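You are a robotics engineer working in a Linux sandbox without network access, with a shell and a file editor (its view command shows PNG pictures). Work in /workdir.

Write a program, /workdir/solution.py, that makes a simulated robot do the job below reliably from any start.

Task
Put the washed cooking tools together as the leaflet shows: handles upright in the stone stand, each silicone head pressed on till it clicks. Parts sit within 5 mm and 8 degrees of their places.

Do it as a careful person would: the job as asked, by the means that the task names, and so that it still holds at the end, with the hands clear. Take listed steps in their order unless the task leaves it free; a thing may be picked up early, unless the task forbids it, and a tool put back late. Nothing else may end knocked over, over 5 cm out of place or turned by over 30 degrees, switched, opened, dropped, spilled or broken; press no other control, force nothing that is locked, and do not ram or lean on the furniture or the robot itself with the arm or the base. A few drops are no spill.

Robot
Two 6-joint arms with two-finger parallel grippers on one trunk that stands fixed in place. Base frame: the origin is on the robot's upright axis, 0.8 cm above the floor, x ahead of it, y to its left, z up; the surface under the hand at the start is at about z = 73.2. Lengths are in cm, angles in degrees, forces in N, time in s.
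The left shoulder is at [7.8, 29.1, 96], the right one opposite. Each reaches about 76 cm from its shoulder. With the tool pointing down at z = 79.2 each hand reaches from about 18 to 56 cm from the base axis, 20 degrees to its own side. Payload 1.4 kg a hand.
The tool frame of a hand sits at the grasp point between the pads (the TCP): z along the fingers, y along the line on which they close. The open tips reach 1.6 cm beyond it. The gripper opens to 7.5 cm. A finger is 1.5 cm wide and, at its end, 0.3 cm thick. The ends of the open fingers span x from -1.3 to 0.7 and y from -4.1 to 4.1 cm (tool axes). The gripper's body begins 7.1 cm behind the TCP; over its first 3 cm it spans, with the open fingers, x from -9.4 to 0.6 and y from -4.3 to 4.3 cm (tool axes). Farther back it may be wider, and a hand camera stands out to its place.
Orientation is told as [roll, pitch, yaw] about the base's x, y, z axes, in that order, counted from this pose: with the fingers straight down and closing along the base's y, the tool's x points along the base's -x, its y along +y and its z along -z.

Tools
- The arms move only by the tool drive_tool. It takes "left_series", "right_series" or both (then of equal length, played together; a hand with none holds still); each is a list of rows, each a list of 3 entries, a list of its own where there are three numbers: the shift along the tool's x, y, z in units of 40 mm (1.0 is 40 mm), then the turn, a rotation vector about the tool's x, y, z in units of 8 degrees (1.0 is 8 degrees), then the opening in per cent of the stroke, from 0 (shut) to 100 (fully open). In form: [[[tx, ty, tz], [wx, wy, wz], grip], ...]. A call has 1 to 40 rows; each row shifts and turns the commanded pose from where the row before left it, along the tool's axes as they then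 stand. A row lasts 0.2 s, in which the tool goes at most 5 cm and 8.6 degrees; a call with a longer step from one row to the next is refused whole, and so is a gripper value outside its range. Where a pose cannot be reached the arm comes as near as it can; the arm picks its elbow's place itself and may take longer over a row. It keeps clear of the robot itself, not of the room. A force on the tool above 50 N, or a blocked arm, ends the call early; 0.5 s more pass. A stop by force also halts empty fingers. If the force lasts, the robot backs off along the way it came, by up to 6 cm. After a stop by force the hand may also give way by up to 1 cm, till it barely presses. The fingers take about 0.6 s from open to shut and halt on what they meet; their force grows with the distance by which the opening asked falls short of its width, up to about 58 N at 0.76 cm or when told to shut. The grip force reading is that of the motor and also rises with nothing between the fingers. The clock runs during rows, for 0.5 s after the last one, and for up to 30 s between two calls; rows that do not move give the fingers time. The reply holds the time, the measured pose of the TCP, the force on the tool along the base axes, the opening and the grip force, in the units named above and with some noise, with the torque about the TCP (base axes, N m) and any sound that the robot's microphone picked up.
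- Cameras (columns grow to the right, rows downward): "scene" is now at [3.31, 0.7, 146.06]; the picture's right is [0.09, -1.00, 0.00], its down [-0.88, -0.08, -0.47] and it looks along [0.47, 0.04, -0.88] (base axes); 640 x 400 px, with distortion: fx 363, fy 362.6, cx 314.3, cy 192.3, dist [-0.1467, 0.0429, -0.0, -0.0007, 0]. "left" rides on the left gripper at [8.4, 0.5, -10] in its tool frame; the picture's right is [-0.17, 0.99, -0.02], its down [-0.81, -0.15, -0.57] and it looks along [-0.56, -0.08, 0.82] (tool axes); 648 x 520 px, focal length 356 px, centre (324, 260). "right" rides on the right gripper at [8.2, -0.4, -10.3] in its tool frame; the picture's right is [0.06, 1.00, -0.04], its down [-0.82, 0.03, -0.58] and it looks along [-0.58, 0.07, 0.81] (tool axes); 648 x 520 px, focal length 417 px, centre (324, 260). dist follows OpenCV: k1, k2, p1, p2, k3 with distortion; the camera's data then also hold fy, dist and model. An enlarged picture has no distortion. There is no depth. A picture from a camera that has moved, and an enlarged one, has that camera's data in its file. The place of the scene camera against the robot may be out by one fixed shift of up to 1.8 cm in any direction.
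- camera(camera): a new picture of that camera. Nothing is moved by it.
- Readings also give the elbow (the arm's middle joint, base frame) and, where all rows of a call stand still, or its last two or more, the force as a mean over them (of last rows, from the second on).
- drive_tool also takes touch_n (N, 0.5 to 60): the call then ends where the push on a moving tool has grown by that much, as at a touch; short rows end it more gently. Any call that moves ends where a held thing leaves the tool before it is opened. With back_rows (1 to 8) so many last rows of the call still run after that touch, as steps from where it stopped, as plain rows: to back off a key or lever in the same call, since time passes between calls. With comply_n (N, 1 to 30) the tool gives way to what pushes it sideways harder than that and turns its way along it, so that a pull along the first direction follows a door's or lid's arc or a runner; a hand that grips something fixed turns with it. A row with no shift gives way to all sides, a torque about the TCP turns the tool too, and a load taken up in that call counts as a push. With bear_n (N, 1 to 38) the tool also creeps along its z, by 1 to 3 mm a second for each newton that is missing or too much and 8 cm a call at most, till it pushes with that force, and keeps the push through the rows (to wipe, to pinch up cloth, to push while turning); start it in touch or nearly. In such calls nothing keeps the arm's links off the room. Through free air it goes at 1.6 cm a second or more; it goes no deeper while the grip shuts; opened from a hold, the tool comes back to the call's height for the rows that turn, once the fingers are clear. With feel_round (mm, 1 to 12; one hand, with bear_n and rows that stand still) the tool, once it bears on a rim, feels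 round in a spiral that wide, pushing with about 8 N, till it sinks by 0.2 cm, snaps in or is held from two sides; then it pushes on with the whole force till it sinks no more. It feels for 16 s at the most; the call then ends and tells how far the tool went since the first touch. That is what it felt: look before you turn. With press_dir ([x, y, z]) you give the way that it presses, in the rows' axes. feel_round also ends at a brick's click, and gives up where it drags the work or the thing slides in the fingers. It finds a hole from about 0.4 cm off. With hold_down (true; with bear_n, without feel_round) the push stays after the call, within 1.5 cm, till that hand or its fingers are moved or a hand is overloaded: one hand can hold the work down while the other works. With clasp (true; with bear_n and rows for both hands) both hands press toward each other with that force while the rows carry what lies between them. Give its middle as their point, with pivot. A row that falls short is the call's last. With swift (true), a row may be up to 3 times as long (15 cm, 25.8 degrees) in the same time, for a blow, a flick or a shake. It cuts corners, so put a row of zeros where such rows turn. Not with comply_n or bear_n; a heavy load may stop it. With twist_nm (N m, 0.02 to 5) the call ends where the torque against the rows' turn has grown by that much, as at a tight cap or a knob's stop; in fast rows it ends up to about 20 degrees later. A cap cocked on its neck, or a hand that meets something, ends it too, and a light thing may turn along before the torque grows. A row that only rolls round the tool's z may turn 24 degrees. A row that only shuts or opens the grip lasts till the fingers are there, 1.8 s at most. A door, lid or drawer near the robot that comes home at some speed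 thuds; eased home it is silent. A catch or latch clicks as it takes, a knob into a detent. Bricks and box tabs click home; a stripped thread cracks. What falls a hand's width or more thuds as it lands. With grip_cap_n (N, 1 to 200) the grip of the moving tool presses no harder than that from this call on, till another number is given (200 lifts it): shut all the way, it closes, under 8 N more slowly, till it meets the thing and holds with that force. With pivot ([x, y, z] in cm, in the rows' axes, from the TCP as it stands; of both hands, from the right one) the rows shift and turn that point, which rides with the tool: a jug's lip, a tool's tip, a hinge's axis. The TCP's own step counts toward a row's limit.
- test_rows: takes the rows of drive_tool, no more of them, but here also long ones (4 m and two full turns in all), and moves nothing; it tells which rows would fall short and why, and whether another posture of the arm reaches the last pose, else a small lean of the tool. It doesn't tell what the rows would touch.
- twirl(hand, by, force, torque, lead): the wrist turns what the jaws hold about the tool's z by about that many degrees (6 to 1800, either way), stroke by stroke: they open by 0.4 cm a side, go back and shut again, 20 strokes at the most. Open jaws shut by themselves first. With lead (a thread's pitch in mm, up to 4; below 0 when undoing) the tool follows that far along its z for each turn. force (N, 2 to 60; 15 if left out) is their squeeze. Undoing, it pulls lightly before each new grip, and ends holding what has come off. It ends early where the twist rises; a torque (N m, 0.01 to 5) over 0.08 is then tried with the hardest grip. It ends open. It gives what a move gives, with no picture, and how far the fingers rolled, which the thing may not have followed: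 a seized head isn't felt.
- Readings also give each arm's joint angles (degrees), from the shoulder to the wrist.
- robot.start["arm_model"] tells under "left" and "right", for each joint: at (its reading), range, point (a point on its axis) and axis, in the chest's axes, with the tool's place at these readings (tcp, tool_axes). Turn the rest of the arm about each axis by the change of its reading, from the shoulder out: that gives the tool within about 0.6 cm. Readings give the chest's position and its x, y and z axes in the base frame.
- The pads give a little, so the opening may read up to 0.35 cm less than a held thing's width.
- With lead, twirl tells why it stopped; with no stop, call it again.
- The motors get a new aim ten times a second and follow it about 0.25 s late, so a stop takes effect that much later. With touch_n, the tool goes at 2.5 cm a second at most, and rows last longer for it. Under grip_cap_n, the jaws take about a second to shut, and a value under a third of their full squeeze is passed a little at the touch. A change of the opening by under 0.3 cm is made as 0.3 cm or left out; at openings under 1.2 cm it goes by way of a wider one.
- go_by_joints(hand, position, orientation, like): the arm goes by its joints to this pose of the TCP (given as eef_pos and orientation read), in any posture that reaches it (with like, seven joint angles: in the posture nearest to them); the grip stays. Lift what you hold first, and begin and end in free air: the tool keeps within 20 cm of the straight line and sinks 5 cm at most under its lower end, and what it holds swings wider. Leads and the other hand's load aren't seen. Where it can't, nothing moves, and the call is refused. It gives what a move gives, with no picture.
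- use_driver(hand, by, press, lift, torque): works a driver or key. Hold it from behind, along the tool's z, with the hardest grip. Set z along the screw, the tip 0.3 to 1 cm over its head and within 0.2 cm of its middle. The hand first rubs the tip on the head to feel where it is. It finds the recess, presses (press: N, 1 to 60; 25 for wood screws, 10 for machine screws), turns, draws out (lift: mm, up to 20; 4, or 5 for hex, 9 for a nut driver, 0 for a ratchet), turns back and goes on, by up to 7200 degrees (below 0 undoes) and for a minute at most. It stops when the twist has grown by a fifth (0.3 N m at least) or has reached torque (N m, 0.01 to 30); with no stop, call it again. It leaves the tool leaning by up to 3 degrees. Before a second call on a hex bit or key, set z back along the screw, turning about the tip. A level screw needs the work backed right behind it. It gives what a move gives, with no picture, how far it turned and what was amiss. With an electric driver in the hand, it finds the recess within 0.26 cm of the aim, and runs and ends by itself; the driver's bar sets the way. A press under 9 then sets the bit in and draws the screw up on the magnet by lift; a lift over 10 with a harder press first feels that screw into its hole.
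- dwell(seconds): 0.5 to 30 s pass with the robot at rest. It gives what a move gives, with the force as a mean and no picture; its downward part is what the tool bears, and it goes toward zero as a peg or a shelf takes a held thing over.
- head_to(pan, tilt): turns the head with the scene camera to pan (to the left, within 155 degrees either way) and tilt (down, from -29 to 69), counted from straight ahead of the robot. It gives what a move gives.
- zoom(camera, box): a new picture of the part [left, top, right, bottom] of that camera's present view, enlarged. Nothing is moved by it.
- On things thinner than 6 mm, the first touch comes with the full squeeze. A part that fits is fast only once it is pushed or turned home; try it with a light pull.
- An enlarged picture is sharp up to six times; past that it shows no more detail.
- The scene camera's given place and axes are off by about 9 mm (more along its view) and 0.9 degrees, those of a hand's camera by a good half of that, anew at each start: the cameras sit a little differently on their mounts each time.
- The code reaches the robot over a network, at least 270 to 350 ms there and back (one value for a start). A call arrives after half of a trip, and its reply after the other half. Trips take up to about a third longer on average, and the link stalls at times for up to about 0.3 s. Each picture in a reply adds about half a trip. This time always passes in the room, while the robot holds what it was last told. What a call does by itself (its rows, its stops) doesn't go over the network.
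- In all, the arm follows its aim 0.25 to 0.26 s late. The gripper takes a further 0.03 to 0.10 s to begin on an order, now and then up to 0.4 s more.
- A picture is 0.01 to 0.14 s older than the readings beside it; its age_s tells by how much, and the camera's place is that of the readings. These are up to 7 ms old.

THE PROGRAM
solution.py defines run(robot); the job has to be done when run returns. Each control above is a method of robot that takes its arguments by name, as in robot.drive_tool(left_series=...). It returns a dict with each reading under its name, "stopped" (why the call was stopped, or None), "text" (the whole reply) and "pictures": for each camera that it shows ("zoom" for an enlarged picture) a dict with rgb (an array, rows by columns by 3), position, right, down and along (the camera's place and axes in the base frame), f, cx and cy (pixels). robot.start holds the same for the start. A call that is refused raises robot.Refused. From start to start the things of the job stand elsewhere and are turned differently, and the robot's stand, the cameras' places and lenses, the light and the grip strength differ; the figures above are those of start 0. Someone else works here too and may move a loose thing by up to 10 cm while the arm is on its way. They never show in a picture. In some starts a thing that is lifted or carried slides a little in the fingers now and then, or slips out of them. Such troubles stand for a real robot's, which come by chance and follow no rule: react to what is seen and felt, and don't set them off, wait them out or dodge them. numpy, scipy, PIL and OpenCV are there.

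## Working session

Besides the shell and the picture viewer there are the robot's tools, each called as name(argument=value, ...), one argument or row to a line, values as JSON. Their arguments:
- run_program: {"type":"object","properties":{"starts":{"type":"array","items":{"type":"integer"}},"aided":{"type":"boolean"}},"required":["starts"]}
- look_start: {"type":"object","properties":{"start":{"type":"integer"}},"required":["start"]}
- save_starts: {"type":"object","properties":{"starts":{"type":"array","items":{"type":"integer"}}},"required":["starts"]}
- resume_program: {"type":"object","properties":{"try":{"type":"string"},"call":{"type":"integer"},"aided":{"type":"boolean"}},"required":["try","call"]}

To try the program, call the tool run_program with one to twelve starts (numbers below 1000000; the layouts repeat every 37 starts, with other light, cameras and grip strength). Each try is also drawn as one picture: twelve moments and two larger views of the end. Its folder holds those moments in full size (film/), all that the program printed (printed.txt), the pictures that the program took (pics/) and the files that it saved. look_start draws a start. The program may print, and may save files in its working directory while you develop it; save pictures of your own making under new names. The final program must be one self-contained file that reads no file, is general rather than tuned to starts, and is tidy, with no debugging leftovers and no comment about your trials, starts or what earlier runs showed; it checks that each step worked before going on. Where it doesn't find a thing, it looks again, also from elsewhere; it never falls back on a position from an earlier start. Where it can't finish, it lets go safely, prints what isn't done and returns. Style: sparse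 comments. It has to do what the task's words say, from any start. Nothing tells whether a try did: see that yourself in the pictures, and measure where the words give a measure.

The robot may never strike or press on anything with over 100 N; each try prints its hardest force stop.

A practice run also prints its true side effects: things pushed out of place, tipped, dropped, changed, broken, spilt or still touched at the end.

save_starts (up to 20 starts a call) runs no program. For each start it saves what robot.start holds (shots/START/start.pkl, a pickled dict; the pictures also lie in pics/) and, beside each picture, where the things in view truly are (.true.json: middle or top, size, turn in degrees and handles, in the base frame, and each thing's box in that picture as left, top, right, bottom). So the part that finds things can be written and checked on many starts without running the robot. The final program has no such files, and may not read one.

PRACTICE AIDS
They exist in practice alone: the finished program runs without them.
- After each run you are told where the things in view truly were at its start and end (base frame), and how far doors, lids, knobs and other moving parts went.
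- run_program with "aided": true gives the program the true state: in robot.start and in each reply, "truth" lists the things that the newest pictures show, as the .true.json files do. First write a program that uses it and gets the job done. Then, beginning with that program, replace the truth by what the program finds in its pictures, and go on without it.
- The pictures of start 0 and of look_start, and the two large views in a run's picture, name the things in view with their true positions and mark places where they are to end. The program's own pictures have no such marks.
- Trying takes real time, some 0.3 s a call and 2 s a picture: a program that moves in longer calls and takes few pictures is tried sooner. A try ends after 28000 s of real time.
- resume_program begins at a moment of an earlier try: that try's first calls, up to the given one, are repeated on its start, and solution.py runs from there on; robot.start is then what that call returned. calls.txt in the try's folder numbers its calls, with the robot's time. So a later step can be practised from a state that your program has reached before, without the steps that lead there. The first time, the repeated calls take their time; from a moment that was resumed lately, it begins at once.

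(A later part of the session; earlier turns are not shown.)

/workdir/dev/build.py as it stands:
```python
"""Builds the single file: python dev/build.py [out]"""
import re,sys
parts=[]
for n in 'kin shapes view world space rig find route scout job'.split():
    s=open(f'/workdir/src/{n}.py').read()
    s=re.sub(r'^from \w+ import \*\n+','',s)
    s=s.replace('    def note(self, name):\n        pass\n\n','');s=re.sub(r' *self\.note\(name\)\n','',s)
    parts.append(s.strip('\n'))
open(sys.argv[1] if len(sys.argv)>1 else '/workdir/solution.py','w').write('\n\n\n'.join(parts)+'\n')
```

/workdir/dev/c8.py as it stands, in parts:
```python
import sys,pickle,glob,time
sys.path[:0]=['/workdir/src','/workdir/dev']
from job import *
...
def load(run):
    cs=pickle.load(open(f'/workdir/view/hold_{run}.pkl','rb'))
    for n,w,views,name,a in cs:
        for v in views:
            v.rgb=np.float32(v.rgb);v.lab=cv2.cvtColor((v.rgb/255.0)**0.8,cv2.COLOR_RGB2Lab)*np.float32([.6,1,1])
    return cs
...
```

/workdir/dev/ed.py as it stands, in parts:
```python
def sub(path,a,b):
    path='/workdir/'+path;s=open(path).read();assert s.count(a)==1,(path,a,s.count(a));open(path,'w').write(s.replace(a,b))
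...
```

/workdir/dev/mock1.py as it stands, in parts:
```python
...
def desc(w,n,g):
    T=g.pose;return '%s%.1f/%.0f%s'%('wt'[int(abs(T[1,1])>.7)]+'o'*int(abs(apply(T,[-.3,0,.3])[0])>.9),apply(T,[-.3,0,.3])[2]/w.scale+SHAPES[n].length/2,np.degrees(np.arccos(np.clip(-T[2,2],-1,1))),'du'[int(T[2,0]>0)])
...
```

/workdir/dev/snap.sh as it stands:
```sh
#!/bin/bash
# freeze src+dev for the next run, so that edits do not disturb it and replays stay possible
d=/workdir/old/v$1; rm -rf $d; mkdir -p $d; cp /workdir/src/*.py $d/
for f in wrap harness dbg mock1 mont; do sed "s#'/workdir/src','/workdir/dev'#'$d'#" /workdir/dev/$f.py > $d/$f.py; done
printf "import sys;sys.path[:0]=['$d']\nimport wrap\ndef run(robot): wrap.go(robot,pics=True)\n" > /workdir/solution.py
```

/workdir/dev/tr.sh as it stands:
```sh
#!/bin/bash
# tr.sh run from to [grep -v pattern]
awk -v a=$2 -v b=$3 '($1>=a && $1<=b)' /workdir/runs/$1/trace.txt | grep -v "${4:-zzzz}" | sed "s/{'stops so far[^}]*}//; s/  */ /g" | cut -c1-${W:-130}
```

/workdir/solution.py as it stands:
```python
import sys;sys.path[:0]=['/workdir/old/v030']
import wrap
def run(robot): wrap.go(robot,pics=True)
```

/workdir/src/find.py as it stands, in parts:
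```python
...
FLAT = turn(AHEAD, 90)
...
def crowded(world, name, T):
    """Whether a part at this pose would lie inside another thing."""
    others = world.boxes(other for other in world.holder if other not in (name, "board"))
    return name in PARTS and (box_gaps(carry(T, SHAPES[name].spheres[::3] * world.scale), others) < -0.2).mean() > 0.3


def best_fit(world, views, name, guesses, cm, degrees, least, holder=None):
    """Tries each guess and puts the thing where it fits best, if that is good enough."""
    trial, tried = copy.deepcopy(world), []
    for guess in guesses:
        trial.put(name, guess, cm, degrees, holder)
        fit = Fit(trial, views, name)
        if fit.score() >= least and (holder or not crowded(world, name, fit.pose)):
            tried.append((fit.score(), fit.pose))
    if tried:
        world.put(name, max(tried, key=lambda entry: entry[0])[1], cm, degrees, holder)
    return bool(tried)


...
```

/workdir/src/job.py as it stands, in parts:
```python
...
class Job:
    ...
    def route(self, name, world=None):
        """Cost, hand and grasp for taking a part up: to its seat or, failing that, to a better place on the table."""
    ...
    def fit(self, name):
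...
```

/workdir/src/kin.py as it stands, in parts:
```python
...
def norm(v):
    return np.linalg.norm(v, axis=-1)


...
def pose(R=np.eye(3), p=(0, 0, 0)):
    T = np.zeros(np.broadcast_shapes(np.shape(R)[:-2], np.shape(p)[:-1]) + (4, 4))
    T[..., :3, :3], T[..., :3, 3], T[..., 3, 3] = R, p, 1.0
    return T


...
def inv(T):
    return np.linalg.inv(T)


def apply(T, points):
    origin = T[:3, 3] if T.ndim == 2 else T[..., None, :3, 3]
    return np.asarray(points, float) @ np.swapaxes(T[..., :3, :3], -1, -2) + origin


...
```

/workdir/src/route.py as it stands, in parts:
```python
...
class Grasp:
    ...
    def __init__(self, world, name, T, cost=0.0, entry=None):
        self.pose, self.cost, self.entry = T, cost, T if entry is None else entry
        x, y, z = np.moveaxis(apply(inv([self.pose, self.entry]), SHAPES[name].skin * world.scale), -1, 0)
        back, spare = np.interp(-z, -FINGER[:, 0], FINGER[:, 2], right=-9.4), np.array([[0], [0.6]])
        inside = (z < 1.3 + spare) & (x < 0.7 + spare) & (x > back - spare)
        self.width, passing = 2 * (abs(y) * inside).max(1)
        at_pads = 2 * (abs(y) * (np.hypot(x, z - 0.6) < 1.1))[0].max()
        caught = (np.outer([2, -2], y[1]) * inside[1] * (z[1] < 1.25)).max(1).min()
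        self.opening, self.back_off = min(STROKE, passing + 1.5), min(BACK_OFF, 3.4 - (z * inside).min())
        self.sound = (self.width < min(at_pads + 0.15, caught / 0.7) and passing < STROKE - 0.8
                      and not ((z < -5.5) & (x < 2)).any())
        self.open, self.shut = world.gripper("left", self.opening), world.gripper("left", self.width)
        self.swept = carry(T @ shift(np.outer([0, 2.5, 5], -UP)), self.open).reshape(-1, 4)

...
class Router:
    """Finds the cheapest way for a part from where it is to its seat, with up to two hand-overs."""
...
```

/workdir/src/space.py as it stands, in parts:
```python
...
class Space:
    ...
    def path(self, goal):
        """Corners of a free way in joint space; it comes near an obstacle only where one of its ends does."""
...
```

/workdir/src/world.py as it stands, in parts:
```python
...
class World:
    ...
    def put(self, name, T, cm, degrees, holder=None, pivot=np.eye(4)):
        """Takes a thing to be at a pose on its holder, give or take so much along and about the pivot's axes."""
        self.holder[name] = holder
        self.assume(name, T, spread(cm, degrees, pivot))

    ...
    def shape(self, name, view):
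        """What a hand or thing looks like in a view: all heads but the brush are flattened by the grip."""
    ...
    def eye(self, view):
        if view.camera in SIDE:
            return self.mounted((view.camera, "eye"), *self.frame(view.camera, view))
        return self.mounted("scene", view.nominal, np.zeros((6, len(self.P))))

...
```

```bash
cd /workdir && W=170 sh dev/tr.sh 030_start122 335 362; W=170 sh dev/tr.sh 030_start122 407 431; python - <<'EOF'
import cv2,numpy as np
d='/workdir/runs/030_start122/fits/'
import os
print([f for f in sorted(os.listdir(d)) if 'handle3' in f])
ims=[cv2.imread(d+f'{n:04d}_handle3.jpg') for n in (341,351,360)]
W=max(i.shape[1] for i in ims)
cv2.imwrite('/workdir/view/a.png',np.vstack([np.pad(i,((0,0),(0,W-i.shape[1]),(0,0))) for i in ims]))
EOF
```

```text
 337 592 fit handle 3 r138:0.56 s46:0.93 l82:1.00 S9
 337 592 fit handle 3 l83:1.00 s47:0.95 r137:0.56 S7
 337 592 fit handle 3 r140:0.57 s46:0.94 l83:1.00 S8
 337 592 fit handle 3 l82:1.00 s46:0.94 r137:0.56 S8
 337 592 HOLD [0.17 0.01 0.01] [-0.7 0.1 1.3]
 337 592 fit stand r45:1.00 s42:0.92 l93:0.79 S2
 337 592 fit stand l93:0.79 s42:0.92 r45:1.00 S2
 337 592 AT stand [ 52.3 -14.22 77.09] -165.5
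 337 592 MISS handle 3 [0.18 0.23 5.61] [-0.2 -0.3 -0.6] doubt 0.039
 338 597 . r 4 [ 42.5 -17.4 84.4] lag [ 0.22 0.06 0.25 -0.14 0.32 -0.14] F [-0.4, -1.3, 1.1] g 1.74 
 341 597 fit handle 3 r135:0.58 s44:1.00 l78:0.99 S3
 341 597 fit handle 3 l79:1.00 s45:0.99 r135:0.58 S3
 341 597 fit handle 3 r135:0.57 s46:0.98 l78:1.00 S3
 341 597 fit handle 3 l77:0.99 s46:0.99 r135:0.57 S3
 341 597 HOLD [0.14 0.01 0.07] [-0.1 0.1 0.3]
 341 597 fit stand r38:1.00 s37:0.93 l86:0.77 S5
 341 597 fit stand l86:0.77 s37:0.93 r38:1.00 S5
 341 597 AT stand [ 52.28 -14.23 77.09] -165.6
 341 597 MISS handle 3 [-0.1 0.04 3.82] [-0.3 0.1 0.7] doubt 0.037
 342 600 . r 1 [ 42.5 -17.3 84.1] lag [0.24 0.2 0.03 0.2 0.38 0.22] F [0.0, 0.0, 1.8] g 1.74 
 343 601 . r 1 [ 42.5 -17.3 83.9] lag [0.2 0.24 0.03 0.18 0.5 0.62] F [-0.7, -1.3, 1.7] g 1.74 
 344 602 . r 1 [ 42.4 -17.4 83.6] lag [ 0.18 0.34 -0.39 0.48 0.52 0.48] F [-2.0, -1.5, 0.9] g 1.74 
 345 603 . r 1 [ 42.4 -17.4 83.4] lag [ 0.17 0.53 -0.51 0.53 0.52 0.37] F [0.1, 0.6, 1.1] g 1.74 
 346 604 . r 1 [ 42.4 -17.4 83.3] lag [ 0.22 0.51 -0.41 0.37 0.54 0.38] F [-0.4, -1.1, 1.1] g 1.74 
 347 606 . r 1 [ 42.4 -17.3 82.9] lag [ 0.12 0.61 -0.83 0.8 0.5 0.43] F [-0.8, -0.3, 1.6] g 1.74 
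 348 607 . r 1 [ 42.4 -17.4 82.7] lag [ 0.16 0.66 -0.85 0.74 0.54 0.48] F [-1.1, -0.5, 0.5] g 1.74 
 351 607 fit handle 3 r127:0.54 l26:1.00 S1
 351 607 fit handle 3 l26:1.00 r127:0.53 S2
 351 607 fit handle 3 r127:0.55 l28:1.00 S3
 351 607 fit handle 3 l28:1.00 r126:0.54 S2
 351 607 fit handle 3 r126:0.54 l27:1.00 S2
 351 607 fit handle 3 l26:1.00 r126:0.55 S1
 351 607 SEARCH_HAND handle 3
 352 614 . l 20 [31.1 42. 99.9] lag [ 0.1 0.06 -0.38 0.47 0.45 0.37] F [-0.5, 0.2, -1.9] g 7.43 GAP 7.4 6.0@19 6.0 
 352 614 WATCH left
 353 619 . l 18 [34.6 7.1 87.8] lag [ 0.2 -0.17 0.2 -0.46 -0.17 -0.43] F [3.4, -0.7, -1.1] g 7.43 GAP 6.1 6.1@17 6.1 
 356 619 fit handle 3 r126:0.55 S0
 356 619 fit handle 3 r127:0.53 S0
 356 619 fit handle 3 r128:0.54 S0
 356 619 fit handle 3 l30:0.82 r43:0.78 S5
 356 619 fit handle 3 r41:0.78 l29:0.82 S4
 356 619 fit handle 3 l39:0.93 r60:0.45 S5
 356 619 fit handle 3 r52:0.55 l40:0.91 S7
 356 619 fit handle 3 l33:0.95 r85:0.47 S5
 356 619 fit handle 3 r73:0.44 l33:0.95 S5
 356 619 WATCH left
 357 629 . l 16 [25.5 4.3 93.7] lag [ 0.31 -0.14 0.17 -0.29 0.36 0.42] F [0.2, -0.2, 2.7] g 7.43 GAP 6.2 3.2@9 3.9 
 360 629 fit handle 3 l42:0.80 r126:0.55 S4
 360 629 fit handle 3 r125:0.54 l43:0.84 S14
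 360 629 fit handle 3 l42:0.87 r127:0.56 S4
 360 629 fit handle 3 r125:0.55 l40:0.85 S13
 360 629 fit handle 3 l39:0.84 r126:0.55 S15
 360 629 fit handle 3 r126:0.56 l42:0.84 S12
 360 629 fit handle 3 r31:0.97 S2
 360 629 TROUBLE handle 3 has slid in the fingers
 360 629 WITHDRAW
 361 635 . r 2 [ 42.4 -17.4 82.7] lag [ 0.17 0.6 -0.76 0.66 0.56 0.38] F [-0.9, -0.9, 1.9] g 1.74 
 362 638 . r 7 [ 42.1 -16. 88.3] lag [ 0.14 -0.09 -0.46 0.72 -0.07 0.56] F [-0.5, -1.1, 0.0] g 1.74 
 362 638 CATCH_UP
 407 713 fit handle 3 r139:0.57 s46:0.92 l92:0.99 S15
 407 713 fit handle 3 l93:0.98 s46:0.92 r138:0.55 S15
 407 713 fit handle 3 r139:0.57 s45:0.91 l95:0.99 S15
 407 713 fit handle 3 l92:0.98 s46:0.95 r138:0.56 S15
 407 713 HOLD [0.12 0.08 0.08] [-1.9 -0.1 2.8]
 407 713 fit stand r38:1.00 s42:1.00 l104:0.81 S4
 407 713 AT stand [ 52.32 -14.2 77.06] -165.4
 407 713 MISS handle 3 [0.02 0.22 5.55] [-0.7 -0.6 1.4] doubt 0.038
 408 718 . r 4 [ 42.6 -17.4 84.2] lag [ 0.27 0.25 -0.3 0.42 0.51 0.53] F [-3.1, -2.5, 0.4] g 1.74 
 411 718 fit handle 3 r140:0.58 s41:1.00 l86:0.99 S5
 411 718 fit handle 3 l85:0.99 s43:1.00 r140:0.59 S5
 411 718 fit handle 3 r137:0.58 s44:1.00 l85:1.00 S5
 411 718 fit handle 3 l85:0.99 s43:1.00 r138:0.58 S5
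 411 718 HOLD [0.13 0.03 0.09] [-0.7 0.1 1.2]
 411 718 fit stand r46:1.00 s36:0.99 l93:0.79 S3
 411 718 AT stand [ 52.3 -14.21 77.06] -165.4
 411 718 MISS handle 3 [-0.08 0.07 3.73] [-0.4 -0. 2. ] doubt 0.036
 412 721 . r 2 [ 42.5 -17.3 84. ] lag [ 0.28 0.49 -0.67 1.06 0.49 0.61] F [-2.3, -2.8, 1.6] g 1.74 
 413 722 . r 1 [ 42.4 -17.2 83.7] lag [ 0.1 0.26 -0.42 0.78 0.35 0.36] F [-3.3, -2.0, 0.6] g 1.74 
 414 724 . r 1 [ 42.4 -17.3 83.6] lag [ 0.08 0.28 -0.39 0.55 0.39 0.29] F [-0.5, 0.1, 1.1] g 1.74 
 415 725 . r 1 [ 42.4 -17.3 83.4] lag [ 0.09 0.39 -0.38 0.44 0.39 0.3 ] F [0.1, 0.1, 0.0] g 1.74 
 416 726 . r 1 [ 42.4 -17.3 83.1] lag [ 0.06 0.39 -0.6 0.6 0.31 0.24] F [-3.0, -1.8, 0.3] g 1.74 
 417 727 . r 1 [ 42.4 -17.3 83. ] lag [ 0.03 0.42 -0.56 0.47 0.32 0.27] F [-2.3, -2.3, 0.4] g 1.74 
 418 728 . r 1 [ 42.4 -17.3 82.7] lag [ 0.04 0.42 -0.64 0.6 0.3 0.24] F [0.4, 0.1, 0.9] g 1.74 
 421 728 fit handle 3 r126:0.53 l32:1.00 S3
 421 728 fit handle 3 l33:1.00 r125:0.53 S3
 421 728 fit handle 3 r128:0.53 l33:1.00 S3
 421 728 fit handle 3 l33:1.00 r126:0.53 S3
 421 728 fit handle 3 r127:0.54 l33:1.00 S3
 421 728 fit handle 3 l33:1.00 r126:0.56 S3
 421 728 SEARCH_HAND handle 3
 422 735 . l 19 [ 31. 41.9 100. ] lag [ 0.01 -0.17 0.15 -0.31 0.27 0.31] F [3.9, 1.1, 1.1] g 7.43 GAP 5.4 5.4@0 6.0 
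 422 735 WATCH left
 423 740 . l 20 [44.5 9. 89.7] lag [ 0.04 0.41 -0.12 -0.49 -0.71 -0.12] F [0.1, 0.6, 3.0] g 7.43 GAP 6.0 6.0@0 6.5 
 426 740 fit handle 3 r126:0.53 S0
 426 740 fit handle 3 r127:0.53 S1
 426 740 fit handle 3 r126:0.54 S0
 426 740 fit handle 3 l36:0.79 r94:0.56 s21:0.46 S8
 426 740 fit handle 3 s20:0.54 r93:0.56 l35:0.77 S6
 426 740 fit handle 3 l19:1.00 r141:0.40 s7:0.00 S11
 426 740 fit handle 3 s17:0.88 r89:0.59 l35:0.82 S7
 426 740 fit handle 3 l19:0.98 r130:0.38 s8:0.00 S6
 426 740 fit handle 3 s8:0.00 r140:0.58 l19:1.00 S4
 426 740 fit handle 3 r136:0.53 l19:1.00 S9
 426 740 WATCH left
 427 750 . l 15 [22.6 0.1 94.3] lag [-0.16 -0.04 -0.07 -0.34 0.23 0.25] F [2.0, -1.9, -0.7] g 7.43 GAP 6.1 3.1@5 3.9 
 430 750 fit handle 3 l45:0.94 r126:0.55 S6
 430 750 fit handle 3 r127:0.55 l46:0.91 S6
 430 750 fit handle 3 l45:0.90 r127:0.54 S5
 430 750 fit handle 3 r127:0.53 l45:0.94 S5
 430 750 fit handle 3 l48:0.92 r139:0.58 S7
 430 750 fit handle 3 r127:0.55 l46:0.92 S5
 430 750 fit handle 3 l39:0.85 r27:1.00 S4
 430 750 fit handle 3 r26:1.00 l40:0.80 S5
 430 750 TROUBLE handle 3 has slid in the fingers
 430 750 WITHDRAW
 431 757 . r 2 [ 42.4 -17.3 82.7] lag [ 0.04 0.41 -0.64 0.62 0.3 0.24] F [-0.3, 0.0, 1.7] g 1.74 
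['0041_handle3.jpg', '0050_handle3.jpg', '0133_handle3.jpg', '0207_handle3.jpg', '0290_handle3.jpg', '0294_handle3.jpg', '0298_handle3.jpg', '0307_handle3.jpg', '0314_handle3.jpg', '0319_handle3.jpg', '0330_handle3.jpg', '0337_handle3.jpg', '0341_handle3.jpg', '0351_handle3.jpg', '0356_handle3.jpg', '0360_handle3.jpg', '0373_handle3.jpg', '0377_handle3.jpg', '0383_handle3.jpg', '0389_handle3.jpg', '0394_handle3.jpg', '0407_handle3.jpg', '0411_handle3.jpg', '0421_handle3.jpg', '0426_handle3.jpg', '0430_handle3.jpg', '0471_handle3.jpg', '0480_handle3.jpg', '0484_handle3.jpg', '0488_handle3.jpg', '0498_handle3.jpg', '0504_handle3.jpg', '0509_handle3.jpg', '0520_handle3.jpg', '0527_handle3.jpg', '0531_handle3.jpg', '0542_handle3.jpg', '0548_handle3.jpg', '0865_handle3.jpg', '0869_handle3.jpg', '0874_handle3.jpg', '0882_handle3.jpg', '0905_handle3.jpg', '0911_handle3.jpg']
```

View /workdir/view/a.png

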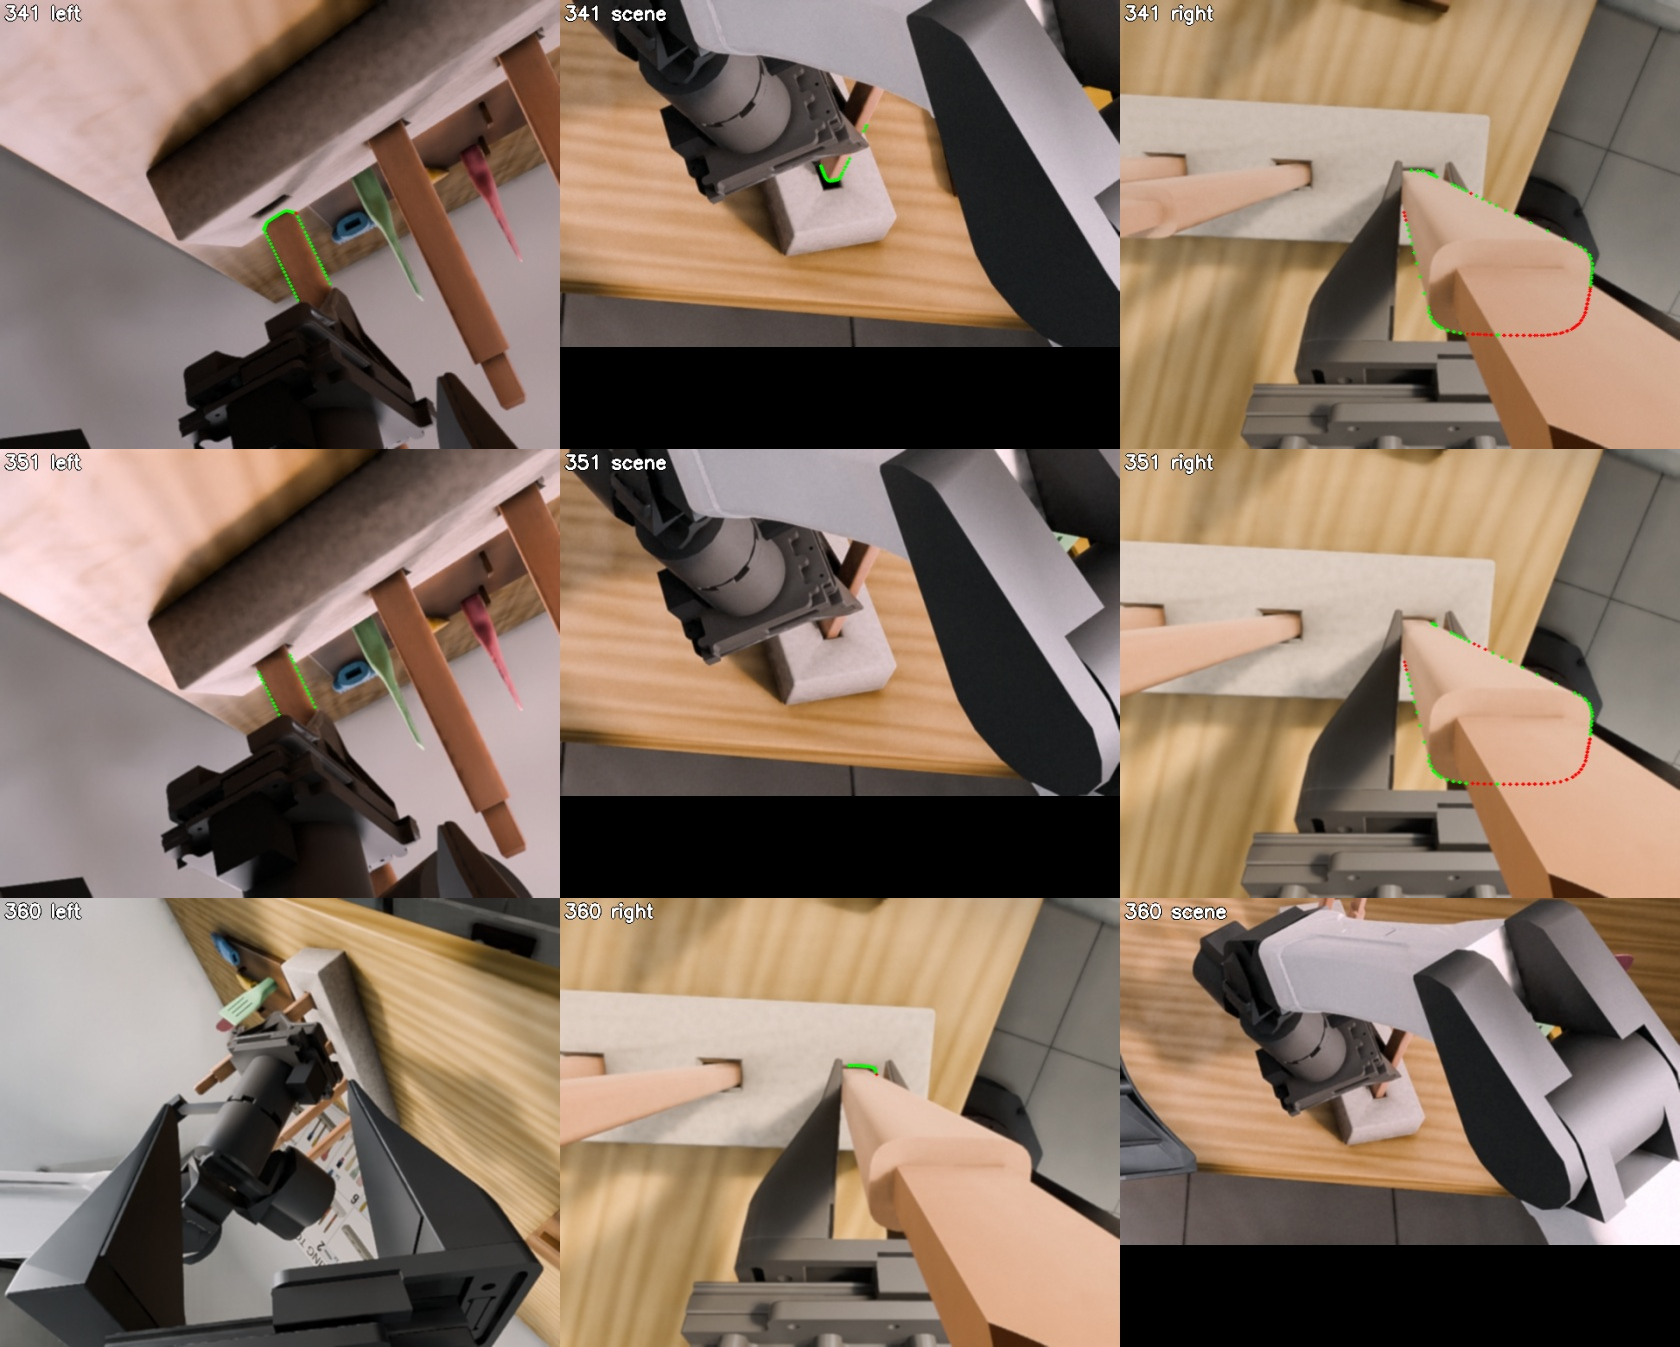

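```bash
cd /workdir && cat runs/0{26,27,28,29,30}_*/trace.txt | grep "TAKE" | grep handle | awk '{print $7}' | sed -E 's/([wt])([0-9]+)\.[0-9]/\1\2/' | grep -E "u$" | grep -E "/(15|30|45)u" | sort | uniq -c | sort -rn | head -20; W=190 sh dev/tr.sh 030_start121 530 550 ' fit '; W=190 sh dev/tr.sh 030_start126 560 580; W=150 sh dev/tr.sh 030_start121 700 722 ' \. '
```

```text
      2 w6/30u
 530 857 . r 2 [ 38.2 -16.4 90.9] lag [-0.03 1.04 0.13 6.12 -0.74 0.23] F [2.1, -0.5, 8.3] g 2.56 
 531 858 . r 2 [ 37.8 -16.6 90.4] lag [-0.15 1.21 0.31 5.52 -1.01 0.06] F [-0.7, -0.9, 7.1] g 2.56 
 532 859 . r 1 [ 38.1 -16.5 90.3] lag [-0.21 1.11 0.39 6.89 -1.2 0.11] F [0.1, 0.1, 8.3] g 2.56 
 533 861 . r 2 [ 38.1 -16.6 90.1] lag [-0.03 1.27 0.41 7.78 -1.25 0.14] F [0.7, 1.1, 8.6] g 2.56 
 534 862 . r 2 [ 38. -16.5 90. ] lag [-0.09 1.43 0.37 8.86 -1.29 0.19] F [1.7, -0.2, 9.9] g 2.56 
 535 863 . r 2 [ 38. -16.5 89.9] lag [-0.22 1.57 0.48 9.64 -1.53 0.24] F [1.4, -0.4, 10.4] g 2.56 
 536 864 . r 2 [ 38.1 -16.6 89.7] lag [-0.1 1.5 0.54 10.77 -1.79 0.15] F [-0.2, 1.1, 11.4] g 2.56 
 537 866 . r 2 [ 38.1 -16.4 89.6] lag [-0.18 1.29 0.6 12.4 -1.83 -0.1 ] F [1.6, 1.1, 13.2] g 2.56 
 538 867 . r 2 [ 38. -16.7 89.5] lag [ 0.04 1.33 0.51 13.71 -1.97 0.03] F [-0.2, 0.0, 15.7] g 2.56 
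 539 868 . r 2 [ 37.9 -16.6 89.4] lag [-0.04 1.55 0.65 14.38 -2.19 0.17] F [0.2, 0.0, 16.9] g 2.56 
 540 870 . r 2 [ 38. -16.5 89.3] lag [-0.11 1.43 0.57 16.08 -2.38 0.29] F [1.9, -0.2, 17.9] g 2.56 
 541 871 . r 2 [ 38. -16.7 89.2] lag [ 0.07 1.64 0.92 16.67 -2.54 0.42] F [2.0, 2.1, 17.0] g 2.56 
 542 872 . r 2 [ 38. -16.6 89.2] lag [-0.13 1.55 0.9 18.26 -3.04 0.61] F [2.4, -2.3, 19.7] g 2.56 
 543 874 . r 2 [ 38. -16.6 89.2] lag [-0.08 1.61 1.19 19.22 -3.3 0.71] F [3.4, 0.4, 18.5] g 2.56 
 545 876 TROUBLE the right arm falls short
 545 876 . r 2 [ 38.6 -16.2 90.2] lag [ 0.01 0.16 0.19 2.34 -0.09 -1.11] F [-0.5, 0.2, 4.2] g 2.56 
 546 878 . r 4 [ 38.6 -16.2 90.3] lag [ 0.08 0.23 0.06 -0.38 0.1 0. ] F [0.2, 0.6, -4.3] g 2.56 
 546 878 STAND_UP green
 547 879 . r 4 [ 38.2 -16.3 90.2] lag [ 0.05 -0.14 0.14 -0.06 0.21 -0.16] F [1.5, 1.7, 1.0] g 2.56 
 547 879 LET_GO green
 548 881 . r 2 [ 38.2 -16.3 90.2] lag [ 0.01 -0.14 0.15 -0.09 0.08 -0.21] F [0.3, 0.4, -0.3] g 4.46 
 549 883 . r 7 [ 34.5 -16.9 91.5] lag [ 0.15 -0.23 0.39 0.02 0.45 0.23] F [2.7, -0.3, -0.8] g 4.46 
 560 860 . r 3 [ 33.8 -31. 76.4] lag [ 0.34 0.21 0.56 -1.14 -0.34 0.83] F [0.5, -0.3, 1.0] g 4.6 
 561 860 . r 1 [ 33.9 -30.8 76.3] lag [ 0.4 0.19 0.81 -1.51 -0.52 0.9 ] F [-0.8, -3.9, 4.5] g 4.6 
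 562 862 . r 1 [ 33.9 -30.8 76.3] lag [ 0.52 0.24 1.01 -1.94 -0.66 1.16] F [-0.9, -4.4, 7.4] g 4.6 
 563 863 . r 1 [ 33.9 -30.8 76.2] lag [ 0.65 0.52 0.76 -1.74 -0.83 1.21] F [4.0, -7.4, 10.3] g 4.6 
 564 864 . r 3 [ 33.8 -31. 76.4] lag [ 0.31 0.24 -0.02 -0.38 0.09 0.34] F [-0.9, 1.1, -1.0] g 4.6 
 565 866 . r 2 [ 33.8 -31. 76.4] lag [ 0.43 0.16 0.15 -0.43 0.11 0.25] F [-1.2, 0.8, -0.1] g 3.1 
 566 867 . r 2 [ 33.9 -31.1 76.4] lag [ 0.37 0.11 0.37 -0.52 0.09 0.52] F [-0.8, 0.9, -0.1] g 2.58 
 566 867 GRIP width 2.70 read 2.58 force 50
 567 869 . r 7 [ 34. -31.2 82.4] lag [ 0.2 -0.37 0.58 -0.58 0.01 0.33] F [-0.1, 0.0, -2.4] g 2.58 
 569 869 fit blue r54:0.92 s95:0.93 S13
 569 869 HOLD [-0.01 0.02 0.49] [-2. 0.6 -1.1]
 569 869 PASS_ON blue
 570 876 . r 18 [ 46.8 -14.8 98.2] lag [ 0.41 0.21 0.14 -1.04 -0. -0.47] F [2.6, 0.1, -1.3] g 2.58 GAP 5.4 5.1@17 5.1 
 572 878 . l 2 [ 30.9 41.9 100. ] lag [ 0.1 0.05 -0.03 -0.24 0.25 0.19] F [2.7, 0.5, 1.4] g 5.35 
 572 878 TAKE left blue w6.4/15d
 573 883 . l 21 [ 44. -6.8 109.1] lag [ 0.02 1.03 -2.13 1.26 -0.2 -0.56] F [3.3, -3.4, 2.2] g 5.35 GAP 6.0 3.1@20 3.1 
 576 883 fit blue r51:0.98 s79:0.80 l161:0.97 S9
 576 883 HOLD [0. 0.01 0.33] [-1.8 -0.3 -0.1]
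 576 883 TROUBLE the left arm does not reach
 576 883 WITHDRAW
 577 886 . r 2 [ 46.8 -14.6 98.2] lag [ 0.13 -0.03 0.01 -0.35 -0.03 -0.42] F [-1.3, -0.4, 1.1] g 2.58 
 577 886 CATCH_UP
 700 1103 TAKE right blue w1.3/90d
 703 1106 fit blue r167:0.99 s89:0.93 S14
 703 1106 fit board r124:0.54 s73:0.75 S10
 703 1106 fit board s73:0.75 r124:0.54 S10
 703 1106 fit board r124:0.98 s74:0.75 S54
 703 1106 fit board s74:0.75 r124:0.98 S54
 703 1106 AT board [ 39.58 -39.79 74.96] -1.1
 706 1111 fit blue r170:0.98 s53:0.98 S2
 706 1111 fit board r115:0.79 s67:0.82 S13
 706 1111 fit board s67:0.82 r115:0.79 S13
 706 1111 AT board [ 39.6 -39.78 74.95] -1.0
 712 1121 GRIP width 2.67 read 2.52 force 55
 715 1124 fit blue r62:0.96 s26:0.85 S4
 715 1124 HOLD [0.06 0.01 0.17] [-0. -0.2 0.1]
 715 1124 PASS_ON blue
 715 1124 ENTER blue
 716 1124 fit stand s78:1.00 S1
 716 1124 AT stand [ 37.29 -12.17 77.96] -77.3
 717 1132 WATCH left
 721 1138 fit blue r57:0.80 s149:0.92 l93:0.91 S10
 721 1138 fit blue l94:0.93 s149:0.93 r55:0.83 S10
 721 1138 HOLD [-0.2 -0. 0.57] [ 0.7 -0.5 -0.5]
 721 1138 fit stand s44:0.98 l33:0.81 S2
 721 1138 AT stand [ 37.32 -12.15 77.95] -77.3
 721 1138 fit handle 4 r112:0.87 l155:0.99 S19
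 721 1138 LEAN handle 4 [-0.1 0.7] z 0.01
 721 1138 MISS blue [0.34 0.26 4.95] [-0.3 -2.3 1. ] doubt 0.056
 721 1138 TROUBLE blue has slid in the fingers
 721 1138 WITHDRAW
 722 1142 CATCH_UP
```

```bash
cd /workdir && cat > /tmp/e.py <<'EOF'
import sys; sys.path.insert(0,'/workdir/dev')
from ed import *
sub('src/route.py','''        x, y, z = np.moveaxis(apply(inv([self.pose, self.entry]), SHAPES[name].skin * world.scale), -1, 0)
''','''        skin = apply(inv([self.pose, self.entry]), SHAPES[name].skin * world.scale)
        x, y, z = np.moveaxis(skin, -1, 0)
''')
sub('src/route.py','''                      and not ((z < -5.5) & (x < 2)).any())''','''                      and not ((z < -5.5) & (x < 2)).any() and norm(skin - world.value["left", "eye"][:3, 3]).min() > 3)''')
sub('src/find.py','''(holder or not crowded(world, name, fit.pose))''','''(fit.count > 70 if holder else not crowded(world, name, fit.pose))''')
EOF
python /tmp/e.py; cat > /tmp/g.py <<'EOF'
import sys,pickle
sys.path[:0]=['/workdir/src','/workdir/dev']
from job import *
from mock1 import desc
w=pickle.load(open('/workdir/view/cal_029_start118.pkl','rb'))[0][0]
w.put('handle 1',pose(FLAT,[40,30,77]),.1,1)
r=Router(w,'handle 1',np.eye(4))
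a={desc(w,'handle 1',g) for g in r.grasps};print(len(r.grasps),sorted(x for x in a if x[0]=='w' and x[-1]=='u'))
EOF
python /tmp/g.py; awk 'length>120{print FILENAME": "FNR}' src/*.py; cat runs/0{26,27,28,29,30}_*/trace.txt | grep "TAKE" | grep handle | awk '{print $7}' | sed -E 's/([wt])([0-9]+)\.[0-9]/\1\2/' | sort | uniq -c | sort -rn | head -40 | tr -s ' \n' ' '; cat src/space.py src/kin.py
```

```text
302 ['w12.0/105u', 'w12.0/30u', 'w12.0/45u', 'w12.0/60u', 'w12.0/75u', 'w12.0/90u', 'w14.6/105u', 'w14.6/15u', 'w14.6/30u', 'w14.6/45u', 'w14.6/60u', 'w14.6/75u', 'w14.6/90u', 'w3.0/105u', 'w3.0/120u', 'w3.0/135u', 'w3.0/150u', 'w3.0/165u', 'w3.0/180u', 'w3.0/60u', 'w3.0/75u', 'w3.0/90u', 'w6.0/105u', 'w6.0/120u', 'w6.0/135u', 'w6.0/150u', 'w6.0/165u', 'w6.0/180u', 'w6.0/60u', 'w6.0/75u', 'w6.0/90u', 'w9.0/105u', 'w9.0/120u', 'w9.0/30u', 'w9.0/45u', 'w9.0/60u', 'w9.0/75u', 'w9.0/90u']
 87 w3/90d 40 w14/30d 39 t14/30d 34 w14/45d 29 w3/105d 21 w6/90d 21 w14/15d 21 t14/15d 18 w9/90d 18 w8/90u 16 t12/45d 15 w15/90d 15 t14/60d 12 t14/45d 10 w9/105d 10 w6/105d 10 w14/60d 7 w8/75u 5 w3/60u 5 w2/90u 5 w12/60d 5 w12/45d 4 w5/90u 4 w12/75d 4 w12/30d 3 w5/75u 3 t14/75d 3 t12/30d 2 w6/30u 2 w12/90d 1 w6/60u 1 w3/75d 1 w3/180d 1 w2/75u 1 w14/90u 1 w14/75d 1 t9/75d 1 t6/75d 1 t3/90d 1 t12/75d from world import *

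# ---- Keeping clear ----

TABLE_GUESS = 73.7
MARGIN = 3.0
SWING = np.array([0.9, 0.9, 0.8, 0.55, 0.5, 0.3])
RANDOM = np.random.default_rng(0)


class Trouble(Exception):
    pass


def box_distances(spheres, boxes):
    """Distance from each box to each sphere."""
    back, halves = np.float32(inv(boxes[0])), np.float32(boxes[1])
    centres = np.float32(spheres[..., :3]).reshape(-1, 3).T
    x, y, z = (abs(back[:, i, :3] @ centres + back[:, i, 3:]) - halves[:, i:i + 1] for i in range(3))
    gaps = np.sqrt(x.clip(0) ** 2 + y.clip(0) ** 2 + z.clip(0) ** 2) + np.maximum(np.maximum(x, y), z).clip(None, 0)
    return gaps.reshape(len(halves), *spheres.shape[:-1]) - spheres[..., 3]


def box_gaps(spheres, boxes):
    return box_distances(spheres, boxes).min(0, initial=99)


def sphere_gap(a, b):
    p, q = a[..., :3], b[..., :3]
    squares = dot(p, p)[..., :, None] + dot(q, q)[..., None, :] - 2 * p @ np.swapaxes(q, -1, -2)
    return (np.sqrt(squares.clip(0)) - a[..., :, None, 3] - b[..., None, :, 3]).min((-1, -2))


def slab(low, high):
    return shift([(np.add(low, high)) / 2]), np.array([np.subtract(high, low) / 2])


def joined(*boxes):
    return tuple(np.concatenate(column) for column in zip(*boxes))


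def surroundings(world, ignore=(), floor=0.0):
    """Boxes of the table (raised by floor), the edges of the work area, the robot's body and all that lies about."""
    table, middle = (world.table, world.value["stand"][1, 3]) if "stand" in world.holder else (TABLE_GUESS, 0.0)
    return joined(slab((0, -150, 0), (200, 150, table + floor)),
                  slab((-40, -200, 0), (200, min(middle - 68, -55), 200)), slab((-40, -90, 0), (-19, 90, 200)),
                  slab((-40, -90, 0), (4, -48, 200)), slab((-40, 48, 0), (4, 90, 200)),
                  slab((-40, -7, 0), (9, 7, 170)), slab((-40, -50, 0), (15.5, 50, 89)),
                  world.boxes(name for name in world.lying() if name not in ignore))


def laden(world, hand):
    name = world.held(hand)
    load = [carry(world.value[name], SHAPES[name].spheres * world.scale)] if name else []
    return np.vstack(load + [world.gripper(hand)])


class Space:
    """Clearance of one arm from some boxes, from itself and, if asked, from the other arm as it stands."""

    def __init__(self, world, hand, boxes, on_tool=None, alone=False):
        self.world, self.hand, self.boxes, other = world, hand, boxes, OTHER[hand]
        self.on_tool = laden(world, hand) if on_tool is None else on_tool
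        self.other = None if alone else world.spheres(other, world.joints[other], laden(world, other))

    def gaps(self, q):
        """One gap for each obstacle, along the first axis."""
        spheres = self.world.spheres(self.hand, q, self.on_tool)
        gaps = [*box_distances(spheres[..., 2:, :], self.boxes).min(-1),
                sphere_gap(spheres[..., :10, :], spheres[..., len(LINK_RADII):, :])]
        return np.array(gaps if self.other is None else gaps + [sphere_gap(spheres, self.other)])

    def gap(self, q):
        return self.gaps(q).min(0)

    def path(self, goal):
        """Corners of a free way in joint space; it comes near an obstacle only where one of its ends does."""
        ends = np.array([self.world.joints[self.hand], goal])
        tight = self.gaps(ends)
        tight = tight - 0.2 * abs(tight).clip(0.1, 3)

        def passes(a, b, slope, margin):
            line = np.linspace(a, b, int(norm((b - a) * SWING) / 1.2) + 2)
            for q in (line[len(line) // 8::len(line) // 4 + 1], line):
                away = (norm((q[:, None] - ends) * SWING) - 4).clip(0)
                if (self.gaps(q) < (tight[:, None] + slope * away).min(-1).clip(None, margin)).any():
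                    return False
            return True

        lifts = [ik(self.hand, shift(np.outer(np.arange(3, 19, 3), UP)) @ T) for T in fk(self.hand, ends)]
        for slope, margin in ((0.3, MARGIN), (0.12, MARGIN), (0.03, MARGIN), (0.03, MARGIN / 3)):
            test = functools.partial(passes, slope=slope, margin=margin)
            corners = list(ends) if test(*ends) else connect(ends, lifts, test)
            if corners:
                return corners
        raise Trouble(f"no free way for the {self.hand} arm")


def connect(ends, lifts, passes):
    """Grows a tree from each end, first straight up and then at random, until the two meet."""
    low = np.maximum(ends.min(0) - [30, 35, 35, 70, 70, 70], LIMITS[:, 0] + 9)
    high = np.minimum(ends.max(0) + [30, 25, 25, 70, 70, 70], LIMITS[:, 1] - 9)
    trees = [[[end]] for end in ends]
    for tree, lift in zip(trees, lifts):
        for q in lift:
            if leeway(q) > 3 and passes(tree[-1][-1], q):
                tree.append(tree[-1] + [q])

    def nearest(tree, q):
        return tree[norm((np.array([branch[-1] for branch in tree]) - q) * SWING).argmin()]

    for n in range(700):
        q = RANDOM.uniform(low, high)
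        branch = nearest(trees[n % 2], q)
        q = branch[-1] + (q - branch[-1]) * min(1, RANDOM.uniform(4, 25) / norm((q - branch[-1]) * SWING))
        if passes(branch[-1], q):
            trees[n % 2].append(branch + [q])
            rest = nearest(trees[1 - n % 2], q)
            if passes(q, rest[-1]):
                return shortened((branch + [q] + rest[::-1])[::1 - 2 * (n % 2)], passes)
    return None


def shortened(corners, passes):
    for _ in range(3):
        fine = [q for a, b in zip(corners, corners[1:]) for q in np.linspace(a, b, 4)[1:]]
        corners = corners[:1]
        while fine:
            n = next((n for n in range(len(fine) - 1, 0, -1) if passes(corners[-1], fine[n])), 0)
            corners, fine = corners + [fine[n]], fine[n + 1:]
        corners.reverse()
    return corners[::-1]


def way_out(world, hand):
    """The end of a short straight move that gets a hand clear, unless it is clear already."""
    T, space = world.place(hand), Space(world, hand, surroundings(world))
    best = space.gap(world.joints[hand]), None
    if best[0] < 2:
        for way in unit([UP, -T[:3, 2], UP - T[:3, 2]]):
            poses = shift(np.outer(np.linspace(0.5, 6, 12), way)) @ T
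            joints = world.reach(hand, poses)
            gaps = space.gap(joints)
            if leeway(joints).min() > 1 and (gaps.mean() + 3 * gaps.min()) / 4 > best[0]:
                best = (gaps.mean() + 3 * gaps.min()) / 4, poses[-1]
    return best[1]


def viewpoint(world, hand, targets, nearest, cost, floor=7.0, shun=None):
    """Joint angles from which the hand's camera sees the targets; cost(joints, lines of sight) chooses among them."""
    n, middle, other = 8000, targets.mean(0), OTHER[hand]
    azimuth, slope = RANDOM.uniform(0, 360, n), RANDOM.uniform(5, 85, n)
    R = turn(UP, azimuth) @ turn(LEFT, 90 + slope) @ turn(UP, RANDOM.uniform(0, 360, n))
    lenses = pose(R @ turn(AHEAD, -17), middle - R[..., 2] * RANDOM.uniform(nearest, 50, (n, 1)))
    q = world.reach(hand, lenses @ inv(world.value[hand, "eye"]))
    usable = leeway(q) > 10
    q, lenses = q[usable], lenses[usable]
    space = Space(world, hand, surroundings(world, floor=floor))
    spheres = world.spheres(other, world.joints[other], world.gripper(other)) if shun is None else shun
    boxes = world.boxes(name for name in world.lying()
                        if name != "board" and box_gaps(np.append(middle, 0)[None], world.boxes([name]))[0] > 1)
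    found = []
    for rank, i in enumerate(np.argsort(cost(q, middle - lenses[:, :3, 3]))):
        if space.gap(q[i]) > 3 and sphere_gap(world.spheres(hand, q[i], space.on_tool), spheres) > 6:
            found.append((hidden(lenses[i, :3, 3], targets, spheres, boxes).mean() + rank / len(q) / 2, i))
            if len(found) >= 60 or min(found)[0] <= rank / len(q) / 2:
                break
    return q[min(found)[1]] if found else None
"""Stands four handles in the stone stand and presses a silicone head onto each, as the leaflet shows.

Things are found by fitting their outlines to the pictures, and the same fits calibrate the arms and cameras.
Each part is picked up, handed over if need be, lined up under the other hand's camera, pressed home and measured.
"""
import contextlib
import copy
import functools
import itertools
import re

import cv2
import numpy as np
from scipy.linalg import block_diag
from scipy.spatial.transform import Rotation

# ---- Geometry and the arms' kinematics (cm, degrees) ----

SIDE = {"left": 1.0, "right": -1.0}
OTHER = {"left": "right", "right": "left"}
AHEAD, LEFT, UP = np.eye(3)
DOWN = np.diag([-1.0, 1.0, -1.0])
LIMITS = np.array([[-148, 173], [-88, 118], [14, 175], [-88, 88], [2, 178], [-118, 118]], float)
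STIFFNESS = np.array([6.0, 6.0, 6.0, 0.21, 0.21, 0.21])
STROKE = 7.5


def norm(v):
    return np.linalg.norm(v, axis=-1)


def unit(v):
    return np.asarray(v, float) / np.maximum(norm(v), 1e-9)[..., None]


def dot(a, b):
    return (a * b).sum(-1)


def turn(axis, degrees):
    return Rotation.from_rotvec(unit(axis) * np.radians(degrees)[..., None]).as_matrix()


def rotvec(R):
    return Rotation.from_matrix(R[..., :3, :3]).as_rotvec()


def pose(R=np.eye(3), p=(0, 0, 0)):
    T = np.zeros(np.broadcast_shapes(np.shape(R)[:-2], np.shape(p)[:-1]) + (4, 4))
    T[..., :3, :3], T[..., :3, 3], T[..., 3, 3] = R, p, 1.0
    return T


def shift(p):
    return pose(p=p)


def nudge(d):
    return pose(Rotation.from_rotvec(d[3:6]).as_matrix(), d[:3])


def inv(T):
    return np.linalg.inv(T)


def apply(T, points):
    origin = T[:3, 3] if T.ndim == 2 else T[..., None, :3, 3]
    return np.asarray(points, float) @ np.swapaxes(T[..., :3, :3], -1, -2) + origin


def adjoint(T):
    R = T[:3, :3]
    return np.block([[R, np.cross(T[:3, 3], R.T).T], [np.zeros((3, 3)), R]])


def apart(A, B):
    """Distance and angle between two poses."""
    D = inv(A) @ B
    return norm(D[..., :3, 3]), np.degrees(norm(rotvec(D)))


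def between(A, B, shares):
    D, shares = inv(A) @ B, np.asarray(shares)[:, None]
    return A @ pose(Rotation.from_rotvec(rotvec(D) * shares).as_matrix(), D[:3, 3] * shares)


def spread(cm, degrees, frame=np.eye(4)):
    """Covariance of a pose, from deviations along and about the axes of a frame given relative to it."""
    A = adjoint(frame) * np.r_[np.ones(3) * cm, np.ones(3) * np.radians(degrees)]
    return A @ A.T


def links(hand, q):
    """Points along the arm (foot, shoulder, elbow, bend, wrist, ball, motor), the joint axes and the tool pose."""
    s, a = SIDE[hand], np.moveaxis(np.radians(q), -1, 0)[..., None]
    out = np.cos(a[0]) * AHEAD - s * np.sin(a[0]) * LEFT
    side = np.cos(a[0]) * LEFT + s * np.sin(a[0]) * AHEAD

    def leaning(angle):
        return np.sin(angle) * out + np.cos(angle) * UP

    foot = np.array([6.0, 30.0 * s, 96.0]) + 0 * out
    shoulder = foot + 2.0 * out
    elbow = shoulder + 26.4 * leaning(a[1])
    bend = elbow + 6.0 * leaning(a[1] + a[2] - np.pi / 2)
    wrist = bend + 24.5 * leaning(a[1] + a[2])
    d, u = leaning(a[1] + a[2] + a[3]), leaning(a[1] + a[2] + a[3] - np.pi / 2)
    ball = wrist + 7.4 * d
    c, r = s * (a[4] - np.pi / 2), -s * a[5]
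    z, y = np.cos(c) * d + np.sin(c) * side, np.cos(c) * side - np.sin(c) * d
    x, y = np.sin(r) * y - np.cos(r) * u, np.sin(r) * u + np.cos(r) * y
    return (np.stack([foot, shoulder, elbow, bend, wrist, ball, ball + 6.0 * u], -2),
            np.stack([0 * out - s * UP, side, side, side, s * u, -s * z], -2),
            pose(np.stack([x, y, z], -1), ball + 16.63 * z + 4.4 * x))


def fk(hand, q):
    return links(hand, q)[2]


def leeway(q):
    return np.minimum(q - LIMITS[:, 0], LIMITS[:, 1] - q).min(-1)


def ik(hand, T):
    """Joint angles for tool poses; out of reach, they lie beyond the limits."""
    s, x, z = SIDE[hand], T[..., :3, 0], T[..., :3, 2]
    ball = T[..., :3, 3] - 16.63 * z - 4.4 * x - np.array([6.0, 30.0 * s, 96.0])
    out = unit(ball * [1, 1, 0])
    side = np.cross(UP, out)
    c, b = np.arcsin(np.clip(dot(z, side), -1, 1)), np.arctan2(-z[..., 2], dot(z, out))
    u = np.sin(b)[..., None] * out + np.cos(b)[..., None] * UP
    r = np.arctan2(dot(x, np.cross(u, z)), -dot(x, u))
    far, high, fore = dot(ball, out) - 2.0 - 7.4 * np.cos(b), ball[..., 2] + 7.4 * np.sin(b), np.hypot(24.5, 6.0)
    bend = np.arccos(np.clip((far ** 2 + high ** 2 - 26.4 ** 2 - fore ** 2) / (2 * 26.4 * fore), -1, 1))
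    q2 = np.arctan2(far, high) - np.arctan2(fore * np.sin(bend), 26.4 + fore * np.cos(bend))
    q1, q3 = -s * np.arctan2(out[..., 1], out[..., 0]), bend + np.arctan2(6.0, 24.5)
    return np.degrees(np.stack([q1, q2, q3, b - q2 - q3 + np.pi / 2, np.pi / 2 + s * c, -s * r], -1))


def jacobian(hand, q, point=(0, 0, 0)):
    """Shift (cm) and turn (rad) of a point that rides on the tool, for a degree of each joint."""
    points, axes, _ = links(hand, q)
    return np.radians(np.hstack([np.cross(axes, point - points[[0, 1, 2, 4, 5, 5]]), axes])).T


def weight_torques(hand, q):
    points, axes, T = links(hand, q)
    centres = np.array([(points[1] + points[2]) / 2, (points[3] + points[4]) / 2, points[5], points[5] + 6 * T[:3, 2]])
    carried = np.array([[1, 1, 1, 1], [1, 1, 1, 1], [0, 1, 1, 1], [0, 0, 1, 1], [0, 0, 0, 1], [0, 0, 0, 1]])
    weights = carried * [0.144, 0.096, 0.046, 0.098]
    levers = weights @ centres - weights.sum(1)[:, None] * points[[0, 1, 2, 4, 5, 5]]
    return dot(axes, np.cross(UP, levers))


def lead(hand, q, point):
    """How far the aims of the soft joints must be ahead for each newton that a point of the tool pushes down."""
    return -np.degrees(jacobian(hand, q, apply(fk(hand, q), point))[2]) / 100 / STIFFNESS


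def read_pose(reply, hand):
    R = Rotation.from_euler("xyz", reply[hand + "_orientation"], degrees=True).as_matrix()
    return pose(R @ DOWN, reply[hand + "_eef_pos"])
```

```bash
cd /workdir && sh dev/snap.sh 031 && rm -f view/hold_* && python dev/build.py /tmp/single.py && wc /tmp/single.py && df -h /workdir | tail -1
```

```text
  2062  12762 104703 /tmp/single.py
/dev/vda        252G   35G   47G  43% /
```

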